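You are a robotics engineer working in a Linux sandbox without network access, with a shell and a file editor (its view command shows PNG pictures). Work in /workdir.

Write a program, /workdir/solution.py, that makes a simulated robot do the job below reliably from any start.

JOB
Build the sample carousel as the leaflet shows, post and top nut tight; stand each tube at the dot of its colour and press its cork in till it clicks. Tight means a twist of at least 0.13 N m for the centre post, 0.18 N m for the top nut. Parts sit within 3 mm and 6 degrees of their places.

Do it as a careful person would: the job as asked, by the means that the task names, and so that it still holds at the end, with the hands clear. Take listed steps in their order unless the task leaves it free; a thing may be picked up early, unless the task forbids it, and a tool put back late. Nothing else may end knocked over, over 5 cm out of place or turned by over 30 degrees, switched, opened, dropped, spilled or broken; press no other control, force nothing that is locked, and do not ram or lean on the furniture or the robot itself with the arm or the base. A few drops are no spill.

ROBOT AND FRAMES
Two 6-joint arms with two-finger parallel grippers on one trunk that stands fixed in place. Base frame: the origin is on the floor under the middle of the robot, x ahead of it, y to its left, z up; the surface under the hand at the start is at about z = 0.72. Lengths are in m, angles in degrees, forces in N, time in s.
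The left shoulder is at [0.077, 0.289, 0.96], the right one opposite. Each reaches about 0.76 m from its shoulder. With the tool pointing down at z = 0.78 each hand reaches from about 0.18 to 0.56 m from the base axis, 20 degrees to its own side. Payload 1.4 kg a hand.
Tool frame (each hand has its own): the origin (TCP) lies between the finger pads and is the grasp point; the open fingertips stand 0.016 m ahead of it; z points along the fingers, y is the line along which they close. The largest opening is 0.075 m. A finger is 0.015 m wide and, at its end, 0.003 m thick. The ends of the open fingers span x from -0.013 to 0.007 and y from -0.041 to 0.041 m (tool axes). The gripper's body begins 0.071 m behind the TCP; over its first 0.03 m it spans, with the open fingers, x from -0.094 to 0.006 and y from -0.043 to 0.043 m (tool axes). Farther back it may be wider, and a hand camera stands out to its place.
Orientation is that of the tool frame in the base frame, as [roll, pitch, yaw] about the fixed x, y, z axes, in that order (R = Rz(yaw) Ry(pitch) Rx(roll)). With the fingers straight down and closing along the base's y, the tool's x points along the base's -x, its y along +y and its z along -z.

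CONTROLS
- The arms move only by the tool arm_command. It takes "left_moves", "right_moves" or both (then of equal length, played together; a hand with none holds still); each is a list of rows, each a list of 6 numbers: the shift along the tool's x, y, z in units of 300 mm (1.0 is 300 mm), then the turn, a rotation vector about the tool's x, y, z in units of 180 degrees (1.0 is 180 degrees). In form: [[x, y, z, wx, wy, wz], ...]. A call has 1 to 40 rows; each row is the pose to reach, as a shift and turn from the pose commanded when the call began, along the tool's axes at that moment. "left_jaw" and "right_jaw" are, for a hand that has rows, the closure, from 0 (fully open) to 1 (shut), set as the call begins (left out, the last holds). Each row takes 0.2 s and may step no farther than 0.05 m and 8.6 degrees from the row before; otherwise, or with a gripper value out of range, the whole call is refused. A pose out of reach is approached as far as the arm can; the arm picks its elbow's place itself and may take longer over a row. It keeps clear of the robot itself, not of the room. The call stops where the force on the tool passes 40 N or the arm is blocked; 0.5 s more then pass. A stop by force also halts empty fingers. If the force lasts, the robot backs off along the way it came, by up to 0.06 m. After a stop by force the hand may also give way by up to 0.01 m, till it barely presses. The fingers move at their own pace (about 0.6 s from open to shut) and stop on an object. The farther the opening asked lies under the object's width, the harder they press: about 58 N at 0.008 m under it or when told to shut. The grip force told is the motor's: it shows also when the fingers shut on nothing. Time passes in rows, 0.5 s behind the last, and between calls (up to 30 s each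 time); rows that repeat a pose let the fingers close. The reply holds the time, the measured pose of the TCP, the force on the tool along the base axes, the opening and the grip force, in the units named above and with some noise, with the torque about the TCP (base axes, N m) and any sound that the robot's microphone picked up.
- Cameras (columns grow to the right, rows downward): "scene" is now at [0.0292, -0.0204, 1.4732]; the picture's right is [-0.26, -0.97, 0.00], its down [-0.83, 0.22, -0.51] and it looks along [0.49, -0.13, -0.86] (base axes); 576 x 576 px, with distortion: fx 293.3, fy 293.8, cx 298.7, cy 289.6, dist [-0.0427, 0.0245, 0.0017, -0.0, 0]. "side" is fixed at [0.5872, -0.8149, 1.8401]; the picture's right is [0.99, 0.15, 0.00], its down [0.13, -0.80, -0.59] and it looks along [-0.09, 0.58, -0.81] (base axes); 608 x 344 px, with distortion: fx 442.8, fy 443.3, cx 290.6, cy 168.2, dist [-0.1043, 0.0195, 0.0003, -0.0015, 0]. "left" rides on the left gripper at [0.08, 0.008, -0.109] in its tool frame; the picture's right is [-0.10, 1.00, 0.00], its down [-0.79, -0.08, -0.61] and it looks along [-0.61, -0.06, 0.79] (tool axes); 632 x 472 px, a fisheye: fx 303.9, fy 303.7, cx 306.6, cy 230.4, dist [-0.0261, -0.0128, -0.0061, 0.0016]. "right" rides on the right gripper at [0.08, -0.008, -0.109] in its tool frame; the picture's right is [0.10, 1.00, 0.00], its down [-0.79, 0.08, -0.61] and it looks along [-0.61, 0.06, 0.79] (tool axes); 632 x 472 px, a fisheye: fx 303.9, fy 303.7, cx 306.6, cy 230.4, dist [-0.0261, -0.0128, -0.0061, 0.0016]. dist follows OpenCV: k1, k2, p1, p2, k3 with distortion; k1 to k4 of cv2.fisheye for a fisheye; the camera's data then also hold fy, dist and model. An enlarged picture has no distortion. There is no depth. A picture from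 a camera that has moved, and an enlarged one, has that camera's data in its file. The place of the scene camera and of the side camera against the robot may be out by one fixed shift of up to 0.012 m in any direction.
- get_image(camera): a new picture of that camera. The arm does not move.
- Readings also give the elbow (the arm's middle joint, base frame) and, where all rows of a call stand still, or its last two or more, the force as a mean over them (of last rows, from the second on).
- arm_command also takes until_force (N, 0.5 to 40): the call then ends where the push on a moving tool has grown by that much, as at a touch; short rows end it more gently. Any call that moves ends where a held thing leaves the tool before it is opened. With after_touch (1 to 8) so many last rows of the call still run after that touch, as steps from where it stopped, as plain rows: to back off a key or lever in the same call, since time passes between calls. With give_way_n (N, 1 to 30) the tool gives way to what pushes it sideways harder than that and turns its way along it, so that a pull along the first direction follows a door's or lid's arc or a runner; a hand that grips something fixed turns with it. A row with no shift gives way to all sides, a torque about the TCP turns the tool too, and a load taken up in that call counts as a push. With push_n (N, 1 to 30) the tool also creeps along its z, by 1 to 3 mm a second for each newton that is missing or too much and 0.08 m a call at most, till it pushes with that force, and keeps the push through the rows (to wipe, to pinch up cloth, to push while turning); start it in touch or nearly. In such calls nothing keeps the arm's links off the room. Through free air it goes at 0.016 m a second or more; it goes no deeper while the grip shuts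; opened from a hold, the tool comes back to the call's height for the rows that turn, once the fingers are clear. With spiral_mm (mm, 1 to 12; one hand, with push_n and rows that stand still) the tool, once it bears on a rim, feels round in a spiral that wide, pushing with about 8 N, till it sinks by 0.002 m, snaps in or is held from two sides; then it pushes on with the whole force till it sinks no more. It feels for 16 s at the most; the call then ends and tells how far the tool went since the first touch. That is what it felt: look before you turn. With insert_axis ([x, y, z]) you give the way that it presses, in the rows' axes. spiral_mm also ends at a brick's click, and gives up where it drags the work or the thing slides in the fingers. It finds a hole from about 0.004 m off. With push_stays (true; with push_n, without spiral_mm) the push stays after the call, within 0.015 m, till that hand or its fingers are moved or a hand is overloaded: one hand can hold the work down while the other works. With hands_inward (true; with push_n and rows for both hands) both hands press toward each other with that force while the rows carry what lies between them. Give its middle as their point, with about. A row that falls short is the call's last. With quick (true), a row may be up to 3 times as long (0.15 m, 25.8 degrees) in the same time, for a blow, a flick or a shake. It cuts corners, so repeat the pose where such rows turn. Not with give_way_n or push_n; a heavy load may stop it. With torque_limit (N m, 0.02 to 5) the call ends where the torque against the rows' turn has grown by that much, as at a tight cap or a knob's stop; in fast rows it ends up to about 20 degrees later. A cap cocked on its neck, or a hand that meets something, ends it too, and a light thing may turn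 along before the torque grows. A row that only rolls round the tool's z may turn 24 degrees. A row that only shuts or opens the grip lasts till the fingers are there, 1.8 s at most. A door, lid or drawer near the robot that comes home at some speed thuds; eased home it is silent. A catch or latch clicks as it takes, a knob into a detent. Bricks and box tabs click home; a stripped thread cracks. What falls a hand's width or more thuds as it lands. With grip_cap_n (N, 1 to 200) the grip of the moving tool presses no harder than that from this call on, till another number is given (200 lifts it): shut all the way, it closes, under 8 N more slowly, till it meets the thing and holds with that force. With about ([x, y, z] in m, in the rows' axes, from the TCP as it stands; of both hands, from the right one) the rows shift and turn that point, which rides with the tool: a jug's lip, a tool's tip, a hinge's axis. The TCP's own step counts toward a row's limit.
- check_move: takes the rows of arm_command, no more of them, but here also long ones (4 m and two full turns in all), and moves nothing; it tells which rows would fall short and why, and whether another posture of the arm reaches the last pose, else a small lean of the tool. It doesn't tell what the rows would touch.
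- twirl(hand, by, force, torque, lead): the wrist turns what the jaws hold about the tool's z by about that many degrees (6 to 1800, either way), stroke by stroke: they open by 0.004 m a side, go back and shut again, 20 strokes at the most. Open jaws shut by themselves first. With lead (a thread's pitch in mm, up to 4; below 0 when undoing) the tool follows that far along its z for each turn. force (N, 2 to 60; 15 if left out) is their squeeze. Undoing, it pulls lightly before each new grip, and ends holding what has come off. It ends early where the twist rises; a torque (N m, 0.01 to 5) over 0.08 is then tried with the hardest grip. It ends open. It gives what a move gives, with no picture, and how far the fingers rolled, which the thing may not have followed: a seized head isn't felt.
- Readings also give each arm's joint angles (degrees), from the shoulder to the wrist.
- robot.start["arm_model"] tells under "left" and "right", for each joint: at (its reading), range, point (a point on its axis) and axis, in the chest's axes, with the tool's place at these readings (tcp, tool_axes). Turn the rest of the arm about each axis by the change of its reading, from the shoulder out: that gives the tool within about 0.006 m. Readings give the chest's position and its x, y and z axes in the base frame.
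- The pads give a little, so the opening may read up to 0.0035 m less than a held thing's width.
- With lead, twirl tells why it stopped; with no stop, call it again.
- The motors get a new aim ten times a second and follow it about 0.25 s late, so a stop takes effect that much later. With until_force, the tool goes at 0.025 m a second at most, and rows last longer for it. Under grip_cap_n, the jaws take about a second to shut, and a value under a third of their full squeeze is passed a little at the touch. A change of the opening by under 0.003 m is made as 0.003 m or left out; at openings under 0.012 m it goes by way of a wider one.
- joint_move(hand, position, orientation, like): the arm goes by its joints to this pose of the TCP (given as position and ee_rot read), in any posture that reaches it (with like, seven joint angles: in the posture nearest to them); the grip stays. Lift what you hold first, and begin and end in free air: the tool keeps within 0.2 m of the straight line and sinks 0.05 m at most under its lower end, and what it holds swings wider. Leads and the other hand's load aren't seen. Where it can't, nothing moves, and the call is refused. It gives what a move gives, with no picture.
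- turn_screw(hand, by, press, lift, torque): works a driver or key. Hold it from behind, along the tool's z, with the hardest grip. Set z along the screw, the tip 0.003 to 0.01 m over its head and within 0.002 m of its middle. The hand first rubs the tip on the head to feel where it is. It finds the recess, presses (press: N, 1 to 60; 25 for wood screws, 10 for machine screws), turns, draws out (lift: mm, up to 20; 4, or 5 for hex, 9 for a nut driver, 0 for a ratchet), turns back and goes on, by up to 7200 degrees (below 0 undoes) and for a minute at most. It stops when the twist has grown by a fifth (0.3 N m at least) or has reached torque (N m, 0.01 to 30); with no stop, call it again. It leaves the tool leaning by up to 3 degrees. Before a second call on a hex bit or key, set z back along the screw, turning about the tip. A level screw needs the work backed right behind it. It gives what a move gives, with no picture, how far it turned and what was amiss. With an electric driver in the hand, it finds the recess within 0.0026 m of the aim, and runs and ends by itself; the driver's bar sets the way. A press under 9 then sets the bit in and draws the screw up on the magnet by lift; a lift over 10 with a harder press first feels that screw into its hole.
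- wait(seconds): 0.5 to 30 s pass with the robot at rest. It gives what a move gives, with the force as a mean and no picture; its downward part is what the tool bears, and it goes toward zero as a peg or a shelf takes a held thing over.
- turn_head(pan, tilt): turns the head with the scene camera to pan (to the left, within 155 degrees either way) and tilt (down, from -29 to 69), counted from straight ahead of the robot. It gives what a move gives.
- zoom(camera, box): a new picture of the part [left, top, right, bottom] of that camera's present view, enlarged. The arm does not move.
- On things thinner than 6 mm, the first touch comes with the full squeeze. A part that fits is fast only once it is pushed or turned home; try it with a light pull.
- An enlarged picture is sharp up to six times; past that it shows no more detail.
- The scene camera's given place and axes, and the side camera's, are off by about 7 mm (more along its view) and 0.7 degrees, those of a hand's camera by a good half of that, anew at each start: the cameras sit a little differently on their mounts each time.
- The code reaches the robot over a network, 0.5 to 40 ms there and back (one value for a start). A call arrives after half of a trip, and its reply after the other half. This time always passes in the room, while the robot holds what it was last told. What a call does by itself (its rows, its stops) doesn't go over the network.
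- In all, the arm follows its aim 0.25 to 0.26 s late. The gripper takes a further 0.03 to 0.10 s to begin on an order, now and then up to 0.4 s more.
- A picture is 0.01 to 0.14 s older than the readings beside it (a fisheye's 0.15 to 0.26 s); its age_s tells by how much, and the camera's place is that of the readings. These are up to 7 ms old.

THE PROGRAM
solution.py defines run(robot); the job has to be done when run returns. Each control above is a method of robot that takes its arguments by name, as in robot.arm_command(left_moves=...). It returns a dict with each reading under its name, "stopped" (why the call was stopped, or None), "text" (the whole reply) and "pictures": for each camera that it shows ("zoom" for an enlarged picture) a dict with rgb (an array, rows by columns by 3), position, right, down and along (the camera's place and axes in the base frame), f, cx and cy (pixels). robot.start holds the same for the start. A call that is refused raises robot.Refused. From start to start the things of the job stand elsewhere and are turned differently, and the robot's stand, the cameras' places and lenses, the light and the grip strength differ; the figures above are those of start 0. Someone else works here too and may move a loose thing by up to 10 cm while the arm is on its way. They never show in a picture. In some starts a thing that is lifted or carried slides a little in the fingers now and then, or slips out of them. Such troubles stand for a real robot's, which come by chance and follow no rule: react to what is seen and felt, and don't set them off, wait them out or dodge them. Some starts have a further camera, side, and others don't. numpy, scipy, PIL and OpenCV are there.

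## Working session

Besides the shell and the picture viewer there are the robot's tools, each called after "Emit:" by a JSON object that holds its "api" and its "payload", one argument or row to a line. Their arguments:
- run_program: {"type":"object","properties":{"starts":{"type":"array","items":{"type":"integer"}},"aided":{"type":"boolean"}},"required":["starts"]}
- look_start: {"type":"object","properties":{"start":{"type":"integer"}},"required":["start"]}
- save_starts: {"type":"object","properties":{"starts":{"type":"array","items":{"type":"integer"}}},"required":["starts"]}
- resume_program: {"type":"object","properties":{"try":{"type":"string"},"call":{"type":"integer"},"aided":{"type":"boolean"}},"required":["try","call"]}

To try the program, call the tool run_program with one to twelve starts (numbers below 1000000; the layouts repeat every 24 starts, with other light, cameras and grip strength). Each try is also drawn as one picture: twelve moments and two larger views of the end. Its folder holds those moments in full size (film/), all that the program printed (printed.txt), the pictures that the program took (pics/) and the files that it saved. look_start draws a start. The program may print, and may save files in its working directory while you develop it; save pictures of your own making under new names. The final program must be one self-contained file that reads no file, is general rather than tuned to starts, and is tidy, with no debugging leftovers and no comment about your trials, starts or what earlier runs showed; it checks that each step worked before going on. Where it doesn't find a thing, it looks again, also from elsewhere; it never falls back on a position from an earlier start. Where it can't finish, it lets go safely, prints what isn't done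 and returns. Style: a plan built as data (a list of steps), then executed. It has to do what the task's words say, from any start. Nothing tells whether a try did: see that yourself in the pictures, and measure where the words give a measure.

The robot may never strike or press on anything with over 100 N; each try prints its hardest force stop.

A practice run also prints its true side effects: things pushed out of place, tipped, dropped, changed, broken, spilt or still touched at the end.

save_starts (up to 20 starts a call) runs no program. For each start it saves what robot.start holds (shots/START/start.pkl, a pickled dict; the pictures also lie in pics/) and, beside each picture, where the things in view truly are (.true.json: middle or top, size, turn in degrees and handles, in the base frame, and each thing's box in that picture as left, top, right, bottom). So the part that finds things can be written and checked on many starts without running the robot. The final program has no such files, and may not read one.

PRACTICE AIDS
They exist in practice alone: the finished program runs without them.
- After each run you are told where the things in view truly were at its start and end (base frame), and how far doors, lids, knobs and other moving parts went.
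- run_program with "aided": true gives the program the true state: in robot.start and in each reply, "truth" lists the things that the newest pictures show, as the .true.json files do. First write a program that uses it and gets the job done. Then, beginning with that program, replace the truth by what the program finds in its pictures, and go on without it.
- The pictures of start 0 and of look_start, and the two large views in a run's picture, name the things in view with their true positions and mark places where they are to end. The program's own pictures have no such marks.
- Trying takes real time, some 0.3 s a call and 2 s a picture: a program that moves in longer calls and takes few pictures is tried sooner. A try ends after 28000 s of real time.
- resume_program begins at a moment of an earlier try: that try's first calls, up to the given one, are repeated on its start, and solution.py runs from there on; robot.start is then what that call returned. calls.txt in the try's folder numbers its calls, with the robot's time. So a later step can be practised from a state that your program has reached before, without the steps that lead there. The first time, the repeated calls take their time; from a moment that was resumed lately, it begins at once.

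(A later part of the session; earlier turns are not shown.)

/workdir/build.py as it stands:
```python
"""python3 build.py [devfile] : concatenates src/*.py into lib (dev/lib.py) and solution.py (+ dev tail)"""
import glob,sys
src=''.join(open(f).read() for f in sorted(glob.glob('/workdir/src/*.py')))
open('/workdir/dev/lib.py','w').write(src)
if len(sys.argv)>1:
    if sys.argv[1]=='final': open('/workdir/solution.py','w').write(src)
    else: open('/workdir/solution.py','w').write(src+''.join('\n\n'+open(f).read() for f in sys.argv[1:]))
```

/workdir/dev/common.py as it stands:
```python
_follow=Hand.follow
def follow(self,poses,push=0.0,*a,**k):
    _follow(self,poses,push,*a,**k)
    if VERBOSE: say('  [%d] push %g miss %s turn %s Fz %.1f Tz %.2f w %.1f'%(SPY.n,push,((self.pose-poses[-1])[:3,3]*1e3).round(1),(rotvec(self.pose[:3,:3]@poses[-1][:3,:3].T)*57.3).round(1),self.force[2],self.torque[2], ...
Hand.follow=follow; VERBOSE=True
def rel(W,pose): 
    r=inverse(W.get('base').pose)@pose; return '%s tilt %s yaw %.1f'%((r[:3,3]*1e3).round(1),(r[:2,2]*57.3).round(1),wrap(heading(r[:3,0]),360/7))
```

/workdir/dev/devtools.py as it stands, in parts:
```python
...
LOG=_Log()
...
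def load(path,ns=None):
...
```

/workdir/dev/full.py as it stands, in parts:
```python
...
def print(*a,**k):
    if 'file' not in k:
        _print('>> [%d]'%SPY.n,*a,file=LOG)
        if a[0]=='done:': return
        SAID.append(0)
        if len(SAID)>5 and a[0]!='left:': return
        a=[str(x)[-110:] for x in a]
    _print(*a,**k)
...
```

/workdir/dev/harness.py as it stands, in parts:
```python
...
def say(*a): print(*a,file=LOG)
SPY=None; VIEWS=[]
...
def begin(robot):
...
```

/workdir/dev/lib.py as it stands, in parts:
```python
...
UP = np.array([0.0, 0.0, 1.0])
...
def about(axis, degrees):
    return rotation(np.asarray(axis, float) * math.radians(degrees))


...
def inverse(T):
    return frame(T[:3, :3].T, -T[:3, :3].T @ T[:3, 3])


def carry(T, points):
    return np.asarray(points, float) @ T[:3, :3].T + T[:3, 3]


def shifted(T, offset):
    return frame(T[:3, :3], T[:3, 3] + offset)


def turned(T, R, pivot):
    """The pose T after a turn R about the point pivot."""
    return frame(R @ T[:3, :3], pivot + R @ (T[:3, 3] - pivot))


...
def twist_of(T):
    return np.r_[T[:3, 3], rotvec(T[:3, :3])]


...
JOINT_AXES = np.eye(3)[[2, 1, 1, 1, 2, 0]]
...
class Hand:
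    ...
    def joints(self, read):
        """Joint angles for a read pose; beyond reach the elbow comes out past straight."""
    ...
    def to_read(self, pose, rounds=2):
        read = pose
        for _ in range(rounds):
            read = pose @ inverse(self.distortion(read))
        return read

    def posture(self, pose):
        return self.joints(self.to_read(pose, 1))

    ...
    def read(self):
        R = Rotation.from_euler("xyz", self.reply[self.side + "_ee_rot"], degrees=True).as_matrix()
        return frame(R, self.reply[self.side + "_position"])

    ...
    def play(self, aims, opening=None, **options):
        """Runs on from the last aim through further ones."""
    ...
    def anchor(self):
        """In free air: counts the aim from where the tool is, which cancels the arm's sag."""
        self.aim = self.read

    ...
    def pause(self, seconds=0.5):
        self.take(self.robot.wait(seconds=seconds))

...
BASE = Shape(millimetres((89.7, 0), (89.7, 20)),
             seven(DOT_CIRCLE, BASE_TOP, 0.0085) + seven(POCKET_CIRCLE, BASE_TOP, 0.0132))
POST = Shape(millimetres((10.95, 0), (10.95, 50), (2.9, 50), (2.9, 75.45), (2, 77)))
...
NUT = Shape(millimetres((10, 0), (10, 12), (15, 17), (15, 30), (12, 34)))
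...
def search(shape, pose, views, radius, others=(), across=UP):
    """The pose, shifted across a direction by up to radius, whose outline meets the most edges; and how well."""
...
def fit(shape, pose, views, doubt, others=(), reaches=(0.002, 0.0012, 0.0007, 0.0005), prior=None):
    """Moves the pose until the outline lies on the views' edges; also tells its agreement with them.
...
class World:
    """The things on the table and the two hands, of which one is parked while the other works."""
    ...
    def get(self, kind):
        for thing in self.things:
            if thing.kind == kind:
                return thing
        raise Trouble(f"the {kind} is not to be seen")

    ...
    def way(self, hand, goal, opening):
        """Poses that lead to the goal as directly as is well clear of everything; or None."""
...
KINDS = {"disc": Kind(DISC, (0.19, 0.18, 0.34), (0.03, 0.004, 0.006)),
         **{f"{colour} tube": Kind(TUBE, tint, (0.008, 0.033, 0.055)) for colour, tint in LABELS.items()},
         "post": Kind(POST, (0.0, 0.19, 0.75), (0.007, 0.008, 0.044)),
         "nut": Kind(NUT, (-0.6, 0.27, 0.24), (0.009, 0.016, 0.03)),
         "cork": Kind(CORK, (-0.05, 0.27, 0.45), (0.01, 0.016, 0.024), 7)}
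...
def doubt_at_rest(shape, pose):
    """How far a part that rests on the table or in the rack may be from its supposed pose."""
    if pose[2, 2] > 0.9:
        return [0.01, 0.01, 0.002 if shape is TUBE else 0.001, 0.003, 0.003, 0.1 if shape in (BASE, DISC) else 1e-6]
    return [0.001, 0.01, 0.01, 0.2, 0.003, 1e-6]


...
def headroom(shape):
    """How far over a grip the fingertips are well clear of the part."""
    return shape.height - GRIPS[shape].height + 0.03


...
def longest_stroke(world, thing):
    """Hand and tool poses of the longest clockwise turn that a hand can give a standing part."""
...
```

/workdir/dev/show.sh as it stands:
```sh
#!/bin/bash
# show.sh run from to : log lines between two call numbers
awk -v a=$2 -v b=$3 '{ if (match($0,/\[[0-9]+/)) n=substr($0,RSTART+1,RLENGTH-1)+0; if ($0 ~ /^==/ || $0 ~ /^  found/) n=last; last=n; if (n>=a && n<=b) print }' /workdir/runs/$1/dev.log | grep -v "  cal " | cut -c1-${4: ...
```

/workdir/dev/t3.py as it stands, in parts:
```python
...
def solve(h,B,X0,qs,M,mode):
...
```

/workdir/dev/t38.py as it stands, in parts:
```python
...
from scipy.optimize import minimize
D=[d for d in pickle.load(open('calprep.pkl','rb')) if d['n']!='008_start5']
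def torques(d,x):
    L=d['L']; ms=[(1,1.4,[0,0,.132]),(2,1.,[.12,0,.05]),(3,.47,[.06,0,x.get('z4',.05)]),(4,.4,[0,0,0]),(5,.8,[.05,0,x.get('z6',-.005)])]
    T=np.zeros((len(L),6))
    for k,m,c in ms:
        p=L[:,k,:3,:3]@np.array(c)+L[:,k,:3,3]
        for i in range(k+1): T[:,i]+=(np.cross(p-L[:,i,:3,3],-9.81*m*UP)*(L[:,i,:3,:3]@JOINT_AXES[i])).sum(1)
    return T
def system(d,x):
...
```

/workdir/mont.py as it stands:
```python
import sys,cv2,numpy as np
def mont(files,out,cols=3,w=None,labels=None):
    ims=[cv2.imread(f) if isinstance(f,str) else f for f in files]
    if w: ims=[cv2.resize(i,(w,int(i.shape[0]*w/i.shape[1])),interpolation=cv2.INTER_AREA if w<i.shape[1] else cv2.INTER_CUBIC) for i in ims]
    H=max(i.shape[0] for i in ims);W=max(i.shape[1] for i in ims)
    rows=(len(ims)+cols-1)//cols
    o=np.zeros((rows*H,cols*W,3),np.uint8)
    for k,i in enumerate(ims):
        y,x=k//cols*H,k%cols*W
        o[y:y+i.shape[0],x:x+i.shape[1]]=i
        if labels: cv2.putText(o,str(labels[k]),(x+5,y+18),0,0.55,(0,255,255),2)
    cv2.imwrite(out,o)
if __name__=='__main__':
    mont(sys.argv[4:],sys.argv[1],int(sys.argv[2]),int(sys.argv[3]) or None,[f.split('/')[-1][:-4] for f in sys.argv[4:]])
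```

```bash
cd /workdir/dev; cat > t39.py <<'E'
from t38 import *
x=pickle.load(open('x1.pkl','rb'))
for k in 'b2 b3 b4 b5 b6 c2 c3 c4 c5'.split(): x[k]=0
x.update(z4=.05,z6=-.005)
# unknowns per arm: 42 twists + 5 compliance + 3 backlash
def rows(d):
    A=d['A']; n=len(A); tq=torques(d,x); col=np.stack([np.where(d['side'][:,None],A[:,:,42+6*i+3:42+6*i+6]@JOINT_AXES[i],A[:,:,6*i+3:6*i+6]@JOINT_AXES[i]) for i in range(6)],2)*math.radians(1)
    sc=np.tile(np.repeat([1e-3,math.radians(1)],3),7)
    E=np.concatenate([col[:,:,1:]*tq[:,None,1:],col[:,:,1:]*np.tanh(tq[:,None,1:]/.05)],2)
    M=np.concatenate([A[:,:,:42]*sc,E*(~d['side'])[:,None,None],A[:,:,42:84]*sc,E*d['side'][:,None,None],A[:,:,84:]*[.0004,.0004,1e-4,1e-4,1e-4,.5]],2).reshape(6*n,-1)
    return M,d['m'].ravel(),system(d,x)[2]
R=[rows(d) for d in D]; K=52
sig=np.r_[np.tile([1.5]*3+[.3]*3,7),[.03,.03,.2,.2,.2],[.1]*5]; sig[[5,10,16,22,29,33]]=1; sig[36:39]=4; mu=np.zeros(K)
NI=[(M.T@np.linalg.solve(N,M),M.T@np.linalg.solve(N,m),m@np.linalg.solve(N,m)+np.linalg.slogdet(N)[1]) for M,m,N in R]
for it in range(3000):
    s=np.r_[sig,sig,np.ones(6)]; u=np.r_[mu,mu,np.zeros(6)]; P=[];V=[];tot=0
    for Hs,g,c in NI:
        C=np.linalg.inv(Hs+np.diag(s**-2.)); g2=g-Hs@u; z=C@g2; P+=[z[:K]+mu,z[K:2*K]+mu]; V+=[np.diag(C)[:K],np.diag(C)[K:2*K]]
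        if it%500==0 or it==2999: tot+=(c-2*g@u+u@Hs@u-g2@z-np.linalg.slogdet(C)[1]+2*np.log(s).sum())/2
    P=np.array(P);V=np.array(V); new=P.mean(0); 
    if len(sys.argv)>1: new[:42]=0
    else: new[:42]*=1/(1+(sig[:42]/np.tile([3]*3+[.5]*3,7))**2/len(P))
    mu=new
    gam=1-V.mean(0)/sig**2; sig=np.sqrt(sig**2*.5+.5*((P-mu)**2).mean(0)/np.maximum(gam,1e-6)).clip(.003,6)
    if tot: print(it,round(tot,1))
print('mu\n',mu[:42].reshape(7,6).round(2),mu[42:].round(3)); print('sig\n',sig[:42].reshape(7,6).round(2),sig[42:].round(3))
print('left mean',P[::2].mean(0)[:42].reshape(7,6).round(1)); print('right mean',P[1::2].mean(0)[:42].reshape(7,6).round(1))
E
OMP_NUM_THREADS=1 timeout 560 python3 t39.py
```

```text
0 3744.9
500 3399.1
1000 3398.6
1500 3398.2
2000 3397.9
2500 3397.7
2999 3397.5
mu
 [[-1.94 -0.09  0.06 -0.26 -0.06 -0.18]
 [-0.79 -0.35 -0.31  0.07 -0.42 -0.01]
 [ 2.26 -0.05  0.69  0.13 -0.05  0.04]
 [-0.04  0.03  0.32  0.03  0.19 -0.  ]
 [ 0.39  0.34  0.34 -0.08 -0.04  0.02]
 [ 0.43  0.04  0.45 -0.08 -0.03  0.04]
 [-0.5   0.09  0.5  -0.04  0.   -0.1 ]] [ 0.069  0.021  0.388 -0.42   0.012 -0.007 -0.002  0.032  0.053  0.077]
sig
 [[4.7  2.44 0.79 0.64 0.   0.64]
 [0.87 1.1  0.96 0.11 0.   0.31]
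 [2.11 0.01 0.   0.22 0.   0.22]
 [2.81 0.   1.17 0.   2.34 0.  ]
 [2.54 1.92 1.37 0.15 0.   1.02]
 [2.84 0.43 3.04 1.33 0.26 0.1 ]
 [1.96 2.68 6.   0.23 0.   1.39]] [0.012 0.033 0.003 0.323 0.003 0.003 0.003 0.003 0.003 0.003]
left mean [[-3.4  0.3  0.1  0.  -0.1 -0.2]
 [-0.6 -0.3 -0.4  0.  -0.4  0.2]
 [ 1.8 -0.1  0.7  0.2 -0.   0.2]
 [ 0.5  0.   0.2  0.  -0.2 -0. ]
 [ 0.2 -0.9  0.2 -0.1 -0.   0.2]
 [ 0.2  0.1  0.8 -0.1  0.   0. ]
 [-0.6  0.7 -0.4  0.   0.  -0.3]]
right mean [[-0.7 -0.5  0.  -0.5 -0.1 -0.2]
 [-1.  -0.4 -0.2  0.1 -0.4 -0.2]
 [ 2.7 -0.1  0.7  0.  -0.  -0.1]
 [-0.6  0.   0.4  0.   0.8 -0. ]
 [ 0.6  1.6  0.4 -0.1 -0.  -0.1]
 [ 0.7  0.   0.1 -0.1 -0.1  0. ]
 [-0.4 -0.5  1.5 -0.1  0.   0. ]]
```

```bash
cd /workdir/dev; cat > t40.py <<'E'
from t38 import *
l=math.log
def test(name,x,jd=None,root=None):
    G=[];LOO=[]
    for d in D:
        M,m,N,doubt=system(d,dict(x,free=.1))
        if jd is not None:
            for a in (0,42):
                for i in range(6):
                    k=a+6*i+3+int(JOINT_AXES[i].argmax()); M[:,k]*=math.radians(jd[i])/doubt[k]
        C=np.linalg.inv(M@M.T+N); z=M.T@C@m; G.append(z[84:86]*100); a=C@m
        for k in range(len(m)//6):
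            s=slice(6*k,6*k+6); LOO.append(np.linalg.solve(C[s,s],a[s])*np.repeat([.7,.1],3))
    G=np.linalg.norm(G,axis=1); LOO=np.array(LOO); t=np.linalg.norm(LOO[:,:3],axis=1)
    print(name,'global rms %.1f max %.1f'%(np.sqrt((G**2).mean()),G.max()),'loo median %.2f p90 %.2f max %.1f'%(np.median(t),np.percentile(t,90),t.max()))
x=dict(t=l(2),r=l(.15),j1=l(1.85),j23=l(1.85),j456=l(1.85),ct=l(4),cr=l(.5),nt=l(.7),nr=l(.1),n1=l(.001),n23=l(.001),n4=l(.001),n56=l(.001))
test('now',x)
jd=[.7,.2,.2,2.3,1.3,1.4]
test('prior',dict(x,r=l(.25)),jd)
test('prior noise',dict(x,r=l(.25),nt=l(1.),nr=l(.15)),jd)
test('prior noise2',dict(x,r=l(.25),nt=l(1.2),nr=l(.2)),jd)
y=dict(x,r=l(.25),nt=l(.9),nr=l(.07),n1=l(.075),n23=l(.15),n4=l(.03),n56=l(.12))
test('prior jn',y,jd)
test('prior jn c',dict(y,c2=.06,c3=.04,c4=.3,b2=-.3),jd)
test('prior c',dict(x,r=l(.25),nt=l(1.),nr=l(.15),c2=.06,c3=.04,c4=.3,b2=-.3),jd)
test('prior c2',dict(x,r=l(.25),nt=l(1.),nr=l(.15),c2=.06,b2=-.3),jd)
E
OMP_NUM_THREADS=1 timeout 560 python3 t40.py
```

```text
now global rms 11.8 max 20.8 loo median 1.59 p90 3.24 max 21.1
prior global rms 10.7 max 19.6 loo median 1.68 p90 3.37 max 20.9
prior noise global rms 10.4 max 18.6 loo median 1.69 p90 3.13 max 20.7
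prior noise2 global rms 10.2 max 18.1 loo median 1.68 p90 3.14 max 20.6
prior jn global rms 10.2 max 18.5 loo median 2.13 p90 4.49 max 21.9
prior jn c global rms 10.3 max 18.6 loo median 1.76 p90 3.73 max 20.6
prior c global rms 10.6 max 18.5 loo median 1.53 p90 3.26 max 20.4
prior c2 global rms 10.9 max 18.8 loo median 1.65 p90 3.37 max 20.5
```

```bash
cd /workdir/dev; cat > t41.py <<'E'
from t38 import *
l=math.log
x=dict(t=l(2),r=l(.2),j1=l(.8),j23=l(.5),j456=l(1.85),ct=l(4),cr=l(.5),nt=l(1),nr=l(.15),n1=l(.001),n23=l(.001),n4=l(.001),n56=l(.001))
for d in pickle.load(open('calprep.pkl','rb')):
    M,m,N,doubt=system(d,dict(x,free=.1)); C=np.linalg.inv(M@M.T+N); a=C@m
    for k in range(len(m)//6):
        s=slice(6*k,6*k+6); e=np.linalg.solve(C[s,s],a[s]); chi=math.sqrt(e@C[s,s]@e); e=e*np.repeat([.7,.1],3)
        if chi>4.5: print(d['n'],k,'R' if d['side'][k] else 'L',d['J'][k].round(),'sum',d['J'][k][1:4].sum().round(),'dist %.2f'%d['dist'][k],'chi %.1f'%chi,e.round(1))
E
OMP_NUM_THREADS=1 timeout 560 python3 t41.py
```

```text
008_start11 0 L [ 57.  52.  46.  62. 113.  47.] sum 160.0 dist 0.32 chi 7.2 [-5.6  1.4  5.  -0.1  0.6  0.1]
008_start11 2 L [25. 33. 76. 46. 54. -7.] sum 155.0 dist 0.39 chi 8.4 [-7.  -0.3  6.6  0.3  1.1  0.1]
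008_start11 3 L [ 59.   8. 112.  18. 107.  75.] sum 139.0 dist 0.39 chi 4.7 [ 2.5 -1.9  0.1 -0.3  0.6 -0.3]
008_start11 5 L [ 46.  36.  57.  63.  81. -71.] sum 156.0 dist 0.40 chi 5.2 [-5.5 -0.5  3.5 -0.3  0.1  0.1]
008_start11 7 L [41. 50. 31. 76. 80. 25.] sum 156.0 dist 0.40 chi 14.1 [11.6  2.7 -9.4  0.  -1.4 -0. ]
008_start3 8 R [28. 34. 70. 57. 81. 24.] sum 161.0 dist 0.33 chi 7.6 [-6.3  0.1  6.   0.   0.2 -0.4]
008_start3 10 R [ 63.   7. 110.  38. 124. 108.] sum 156.0 dist 0.39 chi 4.5 [-1.5  2.  -0.3 -0.   0.9  0.1]
008_start3 11 R [ 40.  40.  46.  81.  89. -48.] sum 167.0 dist 0.40 chi 8.2 [-7.3 -5.5  6.3 -0.2  0.1 -0.3]
008_start3 12 R [ 69.  45.  55.  76. 128.  40.] sum 176.0 dist 0.39 chi 6.3 [-3.3 -7.   1.7 -0.5  0.4  0.1]
008_start3 13 R [ 15.  -3. 123.  25.  63.  14.] sum 144.0 dist 0.39 chi 6.8 [-3.2 -3.9  2.6 -0.5  1.  -0.1]
008_start3 15 R [38. 53. 35. 79. 92. 19.] sum 167.0 dist 0.33 chi 22.2 [ 15.3   8.1 -11.7   1.4  -2.1   0.4]
008_start5 0 L [ 62.  52.  45.  63. 112.  47.] sum 160.0 dist 0.34 chi 13.4 [  8.4  -2.7 -12.5  -0.4  -0.3  -0.1]
008_start5 1 L [ 40.  13. 109.  26.  74. -75.] sum 147.0 dist 0.40 chi 22.3 [-19.8   5.8  21.4   0.9  -1.9  -0.7]
008_start5 2 L [28. 42. 63. 59. 58. -6.] sum 163.0 dist 0.39 chi 9.2 [ 7.2  6.9 -5.7  0.6  0.4  0.1]
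008_start5 3 L [ 50.  61.  26.  81.  85. -70.] sum 167.0 dist 0.35 chi 30.9 [-2.4 13.3 18.9  1.1  4.6 -0.4]
008_start5 4 L [ 68.  30.  77.  51. 127.  98.] sum 158.0 dist 0.40 chi 17.9 [-9.6 -5.5 17.3 -1.7 -0.4  0.4]
008_start5 5 L [ 74.  45.  60.  61. 126.   7.] sum 167.0 dist 0.39 chi 20.7 [ 12.   11.3 -18.1   0.1  -2.7   0.6]
008_start5 6 L [ 52.  60.  29.  81. 106.  88.] sum 170.0 dist 0.34 chi 36.0 [-25.9 -12.    8.8  -0.8   5.    0.2]
008_start5 7 L [ 45.  15. 104.  26.  89.  44.] sum 145.0 dist 0.39 chi 36.1 [ 21.2  -6.4 -25.9  -0.3  -4.5   0.2]
010_start15 7 L [ 8.  7. 91. 81. 89.  8.] sum 180.0 dist 0.58 chi 4.9 [-1.9  1.2  0.8  0.1  0.7 -0.1]
025_start25 14 R [ 64.  28.  86.  48. 125.  13.] sum 163.0 dist 0.39 chi 4.8 [ 0.5  1.1 -1.6  0.6 -0.4 -0.4]
025_start25 19 R [ 7.  2. 88. 72. 91.  8.] sum 161.0 dist 0.55 chi 4.6 [-1.2 -2.7  2.6 -0.2  0.5  0.2]
025_start25 22 R [38. 19. 78. 78. 92. 39.] sum 175.0 dist 0.48 chi 4.6 [ 0.4  3.4 -2.4  0.4 -0.1 -0.2]
025_start29 8 L [ 7.  1. 91. 75. 94.  5.] sum 167.0 dist 0.63 chi 4.7 [ 0.5  0.6  3.7 -0.2  0.5 -0.2]
025_start57 14 R [ 37.   8. 115.  23.  65.  19.] sum 145.0 dist 0.39 chi 4.6 [ 4.3 -2.   1.2  0.3 -0.2  0.3]
025_start57 16 R [  8.  -8. 107.  73.  90.   9.] sum 172.0 dist 0.60 chi 4.7 [-0.9  0.8 -0.9 -0.2  0.7  0.1]
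025_start57 17 R [ 6. -0. 92. 68. 91.  7.] sum 160.0 dist 0.59 chi 7.9 [ 1.  -3.2  5.9 -0.7  0.6  0.2]
025_start57 18 R [ 13.  22.  64.  79.  86. -16.] sum 165.0 dist 0.59 chi 4.7 [-1.5  0.5  3.2 -0.4  0.5 -0.1]
```

```bash
cd /workdir; dev/show.sh 025_start51 280 296 330; echo; dev/show.sh 025_start57 904 940 200; dev/show.sh 025_start57 1014 1020 260
```

```text
  [280] push 3 miss [-1.4 -1.3  4.6] turn [-0.2  0.1  0.1] Fz 3.1 Tz -0.03 w 28.9
  [282] fit STACK_carou 0.76 at [481.4  -9.7 718.7] moved [ 1.   1.3 -1.2  0.2 -0.1 -0. ]
  [282] fit NUT_on_ca 0.50 at [481.2  -9.4 812.5] moved [ 0.5 -0.8 -0.6 -0.1 -0.1 -0. ]
  [283] push 0 miss [ 0.5 -0.5  1.6] turn [-0.1 -0.2  0.1] Fz 1.2 Tz 0.00 w 28.9
 [283] let_go 
  [285] push 0 miss [-0.2 -0.1  2.8] turn [ 0.4 -0.4  0. ] Fz -1.6 Tz -0.01 w 40.6
  [287] fit STACK_carou 0.75 at [482.9  -9.3 720. ] moved [-1.5 -0.4  1.3  0.1 -0.1 -0.2]
  [287] fit NUT_on_ca 0.58 at [482.7  -9.2 813.8] moved [ 0.  -0.2 -0.   0.  -0.3  0. ]
>> [287] done: set the top nut on the post
== tight the top nut: call 287, t 434, real 641, cpu 38
  [291 wait] !! {'stopped': 'stopped (right hand): the force on the tool passed its limit at 40 N (the readings are from after the stop); the commanded pose is now the measured one', 'stopped (right hand)': 'the force on the tool passed its limit at 40 N (the readings are from after the stop); the commanded pose is now the measu
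== trouble: call 291, t 441, real 647, cpu 39
>> [291] trouble with 'tighten the top nut': the right hand: stopped (right hand): the force on the tool passed its limit at 40 N (the readings are from after the stop); the commanded pose is now the measured one
 [291] free_hand left 0.0749
 [292] free_hand right 0.0406
  [295] push 0 miss [  9.4   3.4 -18.3] turn [ 0.8 -1.7  0.3] Fz -9.7 Tz 0.01 w 48.8
 [295] look_again 

  [904] push 0 miss [-1.2 -1.2 -8.9] turn [-0.6  0.6  0. ] Fz -0.5 Tz 0.07 w 40.6
>> [904] done: press a cork into the purple tube
== press orange tube: call 904, t 1397, real 2017, cpu 127
 [904] pick cork at [226 228 721] axis [ 0. -0.  1.]: left lean -24 az 60 mark 10
  [906] moved right to [ 220 -260  980] off 1.8 mm 0.4 deg F [1. 1. 1.] w 40.6 cpu 0.0
  [908] moved left to [227 230 782] off 1.7 mm 0.4 deg F [-0. -0.  1.] w 40.6 cpu 0.1
  [909] fit CORK_recog 0.79 at [223.2 227.8 721.1] moved [-2.7 -0.1  0.  -0.   0.   0. ]
  [910] push 0 miss [-0.5 -0.8 -0.7] turn [ 0.   0.1 -0.2] Fz 1.1 Tz -0.01 w 40.6
  [911] push 0 miss [-1.   0.1 -0.8] turn [-0.1  0.1  0.2] Fz -2.4 Tz -0.04 w 40.6
  [912] closed w 28.7 g 38
  [913] push 0 miss [-0.3  0.5  0.3] turn [-0.   0.2  0. ] Fz -3.7 Tz 0.04 w 28.7
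  [915] fit CORK_load 0.83 at [221.4 227.4 761.8] moved [-0.8 -0.1  0.3 -0.1 -0.1  0. ]
 [915] put_down at [ 253 -106  720] axis [0. 0. 1.] az 10
  [917] moved left to [ 255 -106  772] off 3.9 mm 0.4 deg F [-2.  2.  0.] w 28.7 cpu 0.2
  [918] fit CORK_load 0.79 at [ 255.5 -105.2  752.6] moved [ 0.  -0.  -0.1 -0.  -0.  -0. ]
  [919] push 0 miss [ 0.6 -0.3  0.4] turn [ 0.1 -0.1  0.3] Fz 2.9 Tz -0.04 w 28.7
  [920] push 4.5 miss [0.9 0.1 1.5] turn [-0.  -0.3 -0.3] Fz 5.1 Tz -0.01 w 28.7
  [921] push 1 miss [ 0.  -0.   1.8] turn [-0.1  0.3  0.2] Fz 0.3 Tz -0.02 w 28.7
 [921] let_go 
  [923] push 0 miss [-1.1  0.5 -7.9] turn [ 0.3  0.1 -0.1] Fz -0.9 Tz -0.01 w 40.6
 [923] pick cork at [ 253 -106  720] axis [ 0. -0.  1.]: left lean 16 az -11 mark 12
  [925] moved left to [ 253 -105  781] off 4.8 mm 0.8 deg F [-1.  2.  1.] w 40.6 cpu 0.1
  [926] fit CORK_recog 0.67 at [ 254.4 -106.6  721.5] moved [ 1.   0.7  1.5 -0.  -0.1  0. ]
  [927] push 0 miss [-0.9 -0.6 -0.1] turn [ 0.3 -0.1 -0.1] Fz 0.6 Tz -0.01 w 40.6
  [928] push 0 miss [ 0.6 -1.5  1.4] turn [-0.3 -0.1  0.1] Fz 0.2 Tz 0.02 w 40.6
  [929] push 0 miss [-0.7 -0.2 -0.8] turn [ 0.1  0.  -0. ] Fz 0.6 Tz 0.04 w 40.6
  [930] closed w 28.4 g 37
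  [931] push 0 miss [-0.   0.9 -5.5] turn [0.4 0.2 0. ] Fz -0.6 Tz 0.00 w 28.4
  [933] fit CORK_load 0.61 at [ 252.7 -104.9  756.2] moved [-1.6 -0.   0.2  0.  -0.1  0. ]
  [934 arm_command] !! {'left hand out of reach, approached as far as the arm can': 'row 2 (row 2: the arm would meet the other arm; short by 0.004 m and 0.0 degrees)'}
  [937] moved left to [403 143 867] off 6.7 mm 0.5 deg F [0. 0. 1.] w 28.4 cpu 0.2
  [938] fit CORK_load 0.63 at [404.7 142.5 851.6] moved [-0.1  0.   0.1  0.1  0.   0. ]
  [939] fit STACK_carou 0.38 at [353.7 156.9 718. ] moved [ 1.3 -2.1  2.   0.1  0.1 -0.2]
  [939] fit STACK_carou 0.38 at [353.7 156.9 718. ] moved [ 2.  -1.4  2.   0.1  0.1 23.8]
  [939] fit STACK_carou 0.41 at [353.9 156.3 717.5] moved [ 1.5 -1.3  1.5  0.1  0.1 23.9]
== trouble: call 939, t 1451, real 2092, cpu 133
>> [939] trouble with 'press a cork into the orange tube': the carousel is not where it was
 [939] free_hand left 0.0284
  [1015] push 0 miss [ 0.4 -0.8 -6.5] turn [ 0.2  0.4 -0.2] Fz -1.0 Tz -0.02 w 41.2
>> [1015] done: press a cork into the orange tube
== pressthe red tube: call 1015, t 1577, real 2276, cpu 170
 [1015] examine 
  [1016 arm_command] !! {'left hand out of reach, approached as far as the arm can': "row 7 (row 7: the arm would meet the robot's body; short by 0.005 m and 0.0 degrees)"}
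  [1017] moved left to [229 268 894] off 5.8 mm 0.7 deg F [ 0. -1.  0.] w 75.1 cpu 0.0
  [1018] fit CORK_recog 0.77 at [280.7 270.1 721.3] moved [-0.4  1.5 -0.9 -0.  -0.  -0. ]
 [1018] pick cork at [281 270 722] axis [ 0. -0.  1.]: left lean 8 az 75 mark 14
  [1020] moved left to [281 269 783] off 2.5 mm 0.3 deg F [-0. -0.  1.] w 41.2 cpu 0.0
```

```bash
cd /workdir; ls runs/025_start51/ov | sed -n '/028/,/034/p' | head; sed -n 286,292p runs/025_start51/calls.txt; cd dev; python3 - <<'E'
from devtools import *; from lib import *
st=load('../runs/025_start51/st/0291_trouble.pkl')
h=object.__new__(Hand); h.__dict__.update(st['hands'][1]); print(h.pose, h.joints(h.read),h.force,h.torque); print(h.reply['text'][:900])
st=load('../runs/025_start51/st/0287_tight_the_top_nut.pkl'); H=[]
for d in st['hands']: h=object.__new__(Hand); h.__dict__.update(d); H.append(h)
W=World(H); W.__dict__.update(st['world'])
for t in W.things: t.shape=BASE if t.kind=='base' else KINDS[t.kind].shape
t=W.get('nut'); h,arc=longest_stroke(W,t); G=shifted(arc[0],t.place+headroom(NUT)*UP); print(h.side,len(arc),G,h.posture(G),h.pose,h.posture(h.pose))
for p in W.way(h,G,.041): print(p[:3,3],h.posture(p).round())
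E
cd ..; python3 mont.py v/m.png 3 520 runs/025_start57/ov/0938* runs/025_start57/ov/0939* runs/025_start51/ov/0287_NUT*
```

```text
0282_NUT_on_ca.jpg
0282_STACK_carou.jpg
0287_NUT_on_ca.jpg
0287_STACK_carou.jpg
0334_STACK_carou.jpg
0340_NUT_on_ca.jpg
286 434.4 s wait
287 434.4 s zoom
288 438.2 s arm_command
289 439.2 s wait
290 440.2 s wait
291 441.2 s wait
292 442.2 s wait
[[ 0.384  -0.9095 -0.159   0.5055]
 [-0.7199 -0.4028  0.5652  0.0141]
 [-0.5781 -0.1026 -0.8095  0.8611]
 [ 0.      0.      0.      1.    ]] [ 30.4912  67.8546  27.0366  71.9392  53.2589 -85.7891] [-28.74 -12.61  -8.14] [ 0.06  0.   -0.03]
time_s: 441.2
left_position: [0.2166, 0.2509, 0.9757]
left_ee_rot: [-177.7, -0.6, 165.1]
left_force: [1.2, 0.1, -0.8]
left_mean force: [-0.37, 0.0, 0.25]
left_torque: [0.02, 0.0, -0.02]
left_width: 0.0749
left_grasp_force: 0.0
left_joint angles: [15.0, -13.5, 0.0, 117.6, 76.5, 87.7, 0.1]
left_elbow: [0.02, 0.3111, 1.2172]
right_position: [0.513, 0.0416, 0.8704]
right_ee_rot: [-166.7, 36.7, -54.9]
right_force: [0.9, 0.4, -1.4]
right_mean force: [-28.74, -12.61, -8.14]
right_torque: [0.06, 0.0, -0.03]
right_width: 0.0406
right_grasp_force: 0.2
right_joint angles: [30.5, 67.7, 0.0, 27.3, 71.9, 53.3, -85.8]
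right_elbow: [0.2881, -0.1661, 1.06]
chest position: [-0.0002, 0.0001, 0.9601]
chest axes: [[1.0, 0.0, 0.0], [0.0, 1.0, 0.0], [0.0, 0.0, 1.0]]
stops so far: 1, the hardest at 40 N
stopped (right hand): the force on the tool passed its limit at 40 N (the readings are from after the stop); 
right 17 [[ 0.3517 -0.91   -0.2197  0.4838]
 [-0.7717 -0.4147  0.4822 -0.0117]
 [-0.5299  0.     -0.848   0.882 ]
 [ 0.      0.      0.      1.    ]] [ 30.0369  66.4588  23.7353  83.5368  56.3476 -87.2338] [[-0.8449 -0.4728  0.2501  0.4813]
 [-0.4508  0.8811  0.1429 -0.0098]
 [-0.288   0.0079 -0.9576  0.8848]
 [ 0.      0.      0.      1.    ]] [35.7531 54.6666 44.2223 60.104  89.3367  4.3283]
[ 0.4814 -0.0098  0.8847] [36. 54. 46. 58. 88.  1.]
[ 0.4816 -0.01    0.8845] [36. 52. 50. 56. 86. -6.]
[ 0.4818 -0.0102  0.8842] [ 35.  50.  53.  53.  84. -13.]
[ 0.482  -0.0103  0.884 ] [ 35.  49.  55.  52.  81. -20.]
[ 0.4823 -0.0105  0.8838] [ 35.  49.  56.  51.  78. -27.]
[ 0.4825 -0.0106  0.8835] [ 34.  48.  57.  51.  74. -35.]
[ 0.4827 -0.0108  0.8833] [ 33.  49.  57.  52.  71. -42.]
[ 0.4829 -0.0109  0.8831] [ 33.  49.  55.  54.  68. -49.]
[ 0.4831 -0.0111  0.8828] [ 32.  51.  53.  57.  65. -57.]
[ 0.4833 -0.0113  0.8826] [ 31.  53.  49.  62.  62. -65.]
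[ 0.4835 -0.0114  0.8824] [ 31.  56.  43.  68.  59. -74.]
[ 0.4837 -0.0116  0.8821] [ 30.  62.  33.  77.  57. -83.]
[ 0.4838 -0.0117  0.882 ] [ 30.  66.  24.  84.  56. -87.]
```

View /workdir/v/m.png

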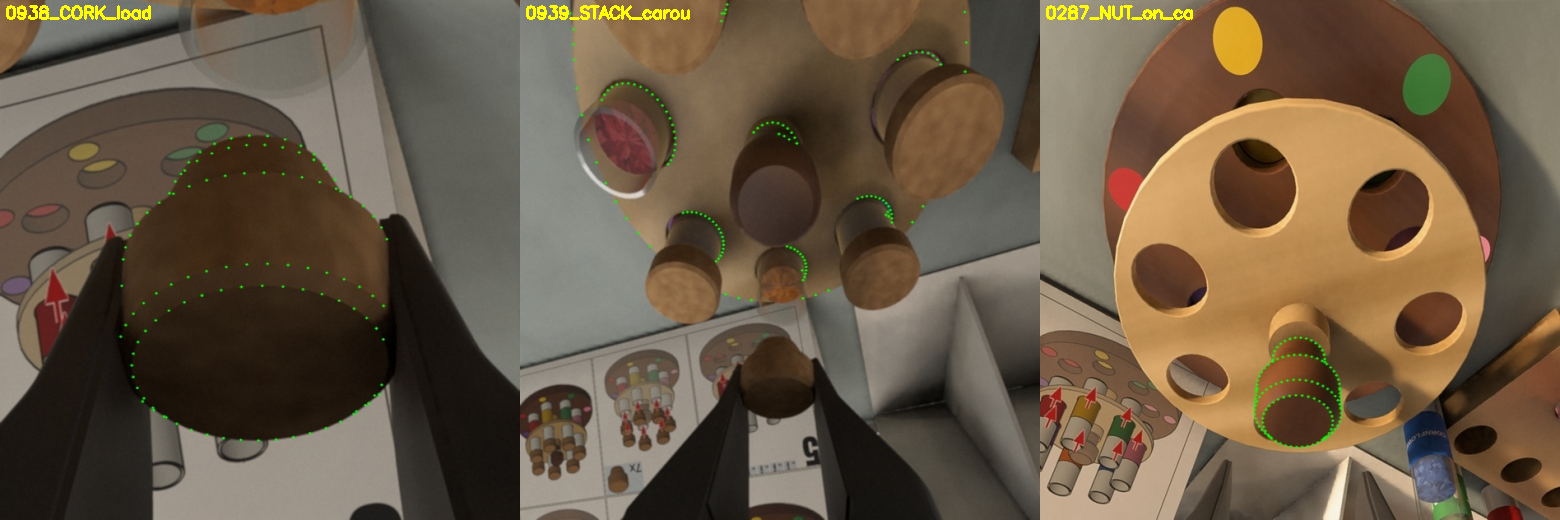

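```bash
cd /workdir; cat > dev/e41.py <<'E'
def run(robot):
    W,_=begin(robot); L,R=W.hands
    try:
        t=W.get('nut'); h,arc=longest_stroke(W,t); G=shifted(arc[0],t.place+headroom(NUT)*UP)
        poses=W.way(h,G,.041); say('goal',h.posture(G).round(1),h.to_read(G)[:3,3]); say('aim-read',twist_of(inverse(h.read)@h.aim))
        h.anchor()
        def rep(): say(SPY.n,h.reply['time_s'],h.read[:3,3],np.delete(h.reply['right_joint angles'],2),h.reply['right_force'],h.reply['right_torque'])
        rep()
        h.play([h.to_read(p) for p in poses],.041); rep()
        for i in range(6): h.pause(); rep()
    except Exception: rep(); traceback.print_exc(file=LOG)
E
echo /workdir/runs/025_start51/st/0287_tight_the_top_nut.pkl > dev/resume.txt; python3 build.py dev/harness.py dev/common.py dev/e41.py
```

```text
(no output)
```

Emit:
{"api": "resume_program", "payload": {
  "try": "025_start51",
  "call": 287
}}

```text
start 51: the program ran to its end; ended at 441 s after 4 calls; force stops 1, the hardest at 40 N; side effects: none; picture: runs/027_start51/film.png
truly, at the start (base frame, m): carousel base middle [0.475, 0.0, 0.736], turned -90.0 degrees; tube disc middle [0.445, -0.307, 0.729], turned -85.0 degrees; mint tube middle [0.555, 0.181, 0.767], turned -81.0 degrees; chamomile tube middle [0.405, 0.213, 0.767], turned 2.0 degrees; hibiscus tube middle [0.554, 0.249, 0.767], turned -69.0 degrees; lavender tube middle [0.457, 0.285, 0.771], turned -90.0 degrees; marigold tube middle [0.522, 0.384, 0.767], turned 128.0 degrees; cornflower tube middle [0.525, 0.125, 0.767], turned 72.0 degrees; rose tube middle [0.457, 0.185, 0.771], turned -90.0 degrees; centre post middle [0.5, -0.156, 0.731], turned -128.0 degrees; top nut middle [0.429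, -0.168, 0.737], turned 13.0 degrees; cork middle [0.353, 0.269, 0.733], turned -139.0 degrees; cork middle [0.345, 0.181, 0.733], turned -176.0 degrees; cork middle [0.335, 0.124, 0.733], turned -167.0 degrees; cork middle [0.325, 0.053, 0.733], turned 13.0 degrees; cork middle [0.341, -0.047, 0.733], turned 174.0 degrees
truly, at the end (base frame, m): carousel base middle [0.494, 0.005, 0.736], turned -90.0 degrees; tube disc middle [0.494, 0.005, 0.799], turned -39.0 degrees; mint tube middle [0.555, 0.181, 0.767], turned -81.0 degrees; chamomile tube middle [0.405, 0.213, 0.767], turned 2.0 degrees; hibiscus tube middle [0.554, 0.249, 0.767], turned -69.0 degrees; lavender tube middle [0.457, 0.285, 0.771], turned -90.0 degrees; marigold tube middle [0.522, 0.384, 0.767], turned 128.0 degrees; cornflower tube middle [0.525, 0.125, 0.767], turned 72.0 degrees; rose tube middle [0.457, 0.185, 0.771], turned -90.0 degrees; centre post middle [0.494, 0.005, 0.779], turned -83.0 degrees; top nut middle [0.494, 0.005, 0.831], turned 6.0 degrees; cork middle [0.353, 0.269, 0.733], turned -139.0 degrees; cork middle [0.345, 0.181, 0.733], turned -176.0 degrees; cork middle [0.335, 0.124, 0.733], turned -167.0 degrees; cork middle [0.325, 0.053, 0.733], turned 13.0 degrees; cork middle [0.341, -0.047, 0.733], turned 174.0 degrees
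```

```bash
cd /workdir; cut -c1-250 runs/027_start51/dev.log
```

```text
goal [ 30.   66.5  23.7  83.5  56.3 -87.2] [0.4923 0.0146 0.8885]
aim-read [ 0.001   0.0001  0.003   0.0014  0.0088 -0.002 ]
287 434.4 [0.4892 0.0158 0.8938] [35.8 55.1 43.5 60.4 89.4  4.3] [-2.2, -1.1, -0.4] [-0.02, -0.02, 0.01]
288 437.9 [0.5178 0.034  0.8983] [ 30.4  67.5  20.9  77.2  56.  -87.2] [-7.4, -2.9, 0.2] [0.35, -0.63, -0.02]
289 438.9 [0.5344 0.0509 0.9294] [ 30.3  65.3  20.9  71.5  53.6 -86.6] [-8.8, -1.9, 1.9] [0.54, -0.82, -0.04]
290 439.9 [0.5237 0.047  0.8996] [ 30.4  66.   25.   71.4  53.3 -86.6] [-23.6, -8.9, -5.4] [0.59, -0.88, -0.04]
  [291 wait] !! {'stopped': 'stopped (right hand): the force on the tool passed its limit at 40 N (the readings are from after the stop); the commanded pose is now the measured one', 'stopped (right hand)': 'the force on the tool passed its limit at 
291 440.8 [0.5187 0.0486 0.8834] [ 30.6  66.1  28.4  69.4  52.3 -86.3] [7.1, 4.2, 0.2] [0.05, -0.01, -0.01]
Traceback (most recent call last):
  File "solution.py", line 2059, in run
    for i in range(6): h.pause(); rep()
                       ~~~~~~~^^
  File "solution.py", line 427, in pause
    self.take(self.robot.wait(seconds=seconds))
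    ~~~~~~~~~^^^^^^^^^^^^^^^^^^^^^^^^^^^^^^^^^^
  File "solution.py", line 381, in take
    raise Stopped(f"the {self.side} hand: {reply['stopped']}")
<run_path>.Stopped: the right hand: stopped (right hand): the force on the tool passed its limit at 40 N (the readings are from after the stop); the commanded pose is now the measured one
```

```bash
cd /workdir/dev; cat > t42.py <<'E'
from devtools import *; from lib import *
for f in sorted(glob.glob('../runs/02[45]*/sg/*POST_recog.pkl')):
    d=load(f); p=d['pose']; v=d['view']
    if abs(p[2,2])>.5 or len(d['guesses'])<2: continue
    q=turned(p,about(UP,180),carry(p,.025*UP))
    r=[]
    for g in (p,q):
        g,a=fit(POST,g,[v],doubt_at_rest(POST,g),d['others']); r+=[a,search(POST,g,[v],.0008,d['others'])[1]]
    print(f[8:27],np.round(r,2))
E
python3 t42.py; cd ..; cat runs/02[45]_*/dev.log | grep " fit " | awk '{k=$3; v=$4; a[k]=a[k]" "v} END{for(k in a) print k":"a[k]}' | python3 -c "
import sys,numpy as np
for l in sorted(sys.stdin):
    k,v=l.split(':'); v=np.sort([float(x) for x in v.split()]); print(k,len(v),'low',v[:14],'median',np.median(v))"
```

```text
024_start24/sg/0089 [0.64 0.66 0.54 0.48]
024_start27/sg/0091 [0.65 0.63 0.57 0.54]
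024_start33/sg/0108 [0.64 0.62 0.58 0.5 ]
024_start33/sg/0159 [0.64 0.62 0.56 0.5 ]
024_start33/sg/0210 [0.62 0.62 0.56 0.5 ]
024_start33/sg/0261 [0.66 0.62 0.59 0.51]
024_start33/sg/0312 [0.66 0.63 0.57 0.5 ]
025_start25/sg/0092 [0.65 0.65 0.52 0.49]
025_start26/sg/0090 [0.58 0.5  0.61 0.63]
025_start26/sg/0178 [0.63 0.65 0.48 0.45]
025_start26/sg/0222 [0.66 0.67 0.49 0.46]
025_start29/sg/0089 [0.56 0.62 0.47 0.46]
025_start48/sg/0089 [0.61 0.65 0.52 0.47]
025_start51/sg/0090 [0.63 0.63 0.59 0.55]
025_start57/sg/0107 [0.59 0.62 0.52 0.46]
CORK_load 52 low [0.5  0.5  0.5  0.51 0.52 0.52 0.54 0.55 0.55 0.55 0.57 0.57 0.57 0.58] median 0.62
CORK_on_ca 17 low [0.17 0.21 0.25 0.27 0.29 0.3  0.31 0.32 0.32 0.34 0.35 0.38 0.42 0.42] median 0.32
CORK_recog 28 low [0.64 0.67 0.68 0.69 0.69 0.7  0.7  0.71 0.72 0.74 0.74 0.76 0.77 0.77] median 0.77
DISC_load 14 low [0.31 0.34 0.63 0.66 0.66 0.68 0.71 0.72 0.74 0.75 0.77 0.77 0.8  0.83] median 0.715
DISC_on_ca 14 low [0.33 0.37 0.65 0.66 0.67 0.68 0.69 0.7  0.75 0.75 0.77 0.77 0.78 0.82] median 0.695
DISC_recog 9 low [-0.04  0.52  0.77  0.79  0.8   0.8   0.82  0.82  0.84] median 0.8
NUT_load 14 low [0.51 0.54 0.56 0.57 0.57 0.58 0.59 0.61 0.62 0.63 0.64 0.64 0.65 0.67] median 0.6
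NUT_on_ca 47 low [0.34 0.41 0.45 0.48 0.49 0.5  0.5  0.51 0.51 0.51 0.52 0.52 0.55 0.55] median 0.57
NUT_recog 7 low [0.61 0.63 0.65 0.66 0.66 0.66 0.68] median 0.66
POST_load 40 low [0.37 0.44 0.46 0.48 0.51 0.53 0.61 0.64 0.65 0.66 0.66 0.67 0.68 0.68] median 0.69
POST_on_ca 40 low [0.48 0.49 0.49 0.51 0.51 0.53 0.54 0.55 0.56 0.57 0.59 0.59 0.59 0.6 ] median 0.61
POST_recog 45 low [-0.11 -0.09  0.49  0.51  0.56  0.58  0.59  0.61  0.61  0.61  0.61  0.61
  0.62  0.63] median 0.66
STACK_carou 348 low [-0.09 -0.03 -0.02  0.    0.    0.    0.    0.    0.    0.    0.    0.
  0.    0.  ] median 0.77
TUBE_load 97 low [0.41 0.45 0.53 0.53 0.53 0.55 0.56 0.57 0.57 0.58 0.58 0.58 0.59 0.59] median 0.66
TUBE_on_ca 79 low [0.   0.11 0.17 0.19 0.2  0.2  0.21 0.24 0.25 0.28 0.3  0.3  0.32 0.32] median 0.47
TUBE_recog 47 low [0.34 0.35 0.36 0.37 0.39 0.39 0.4  0.46 0.46 0.47 0.47 0.5  0.52 0.53] median 0.61
```

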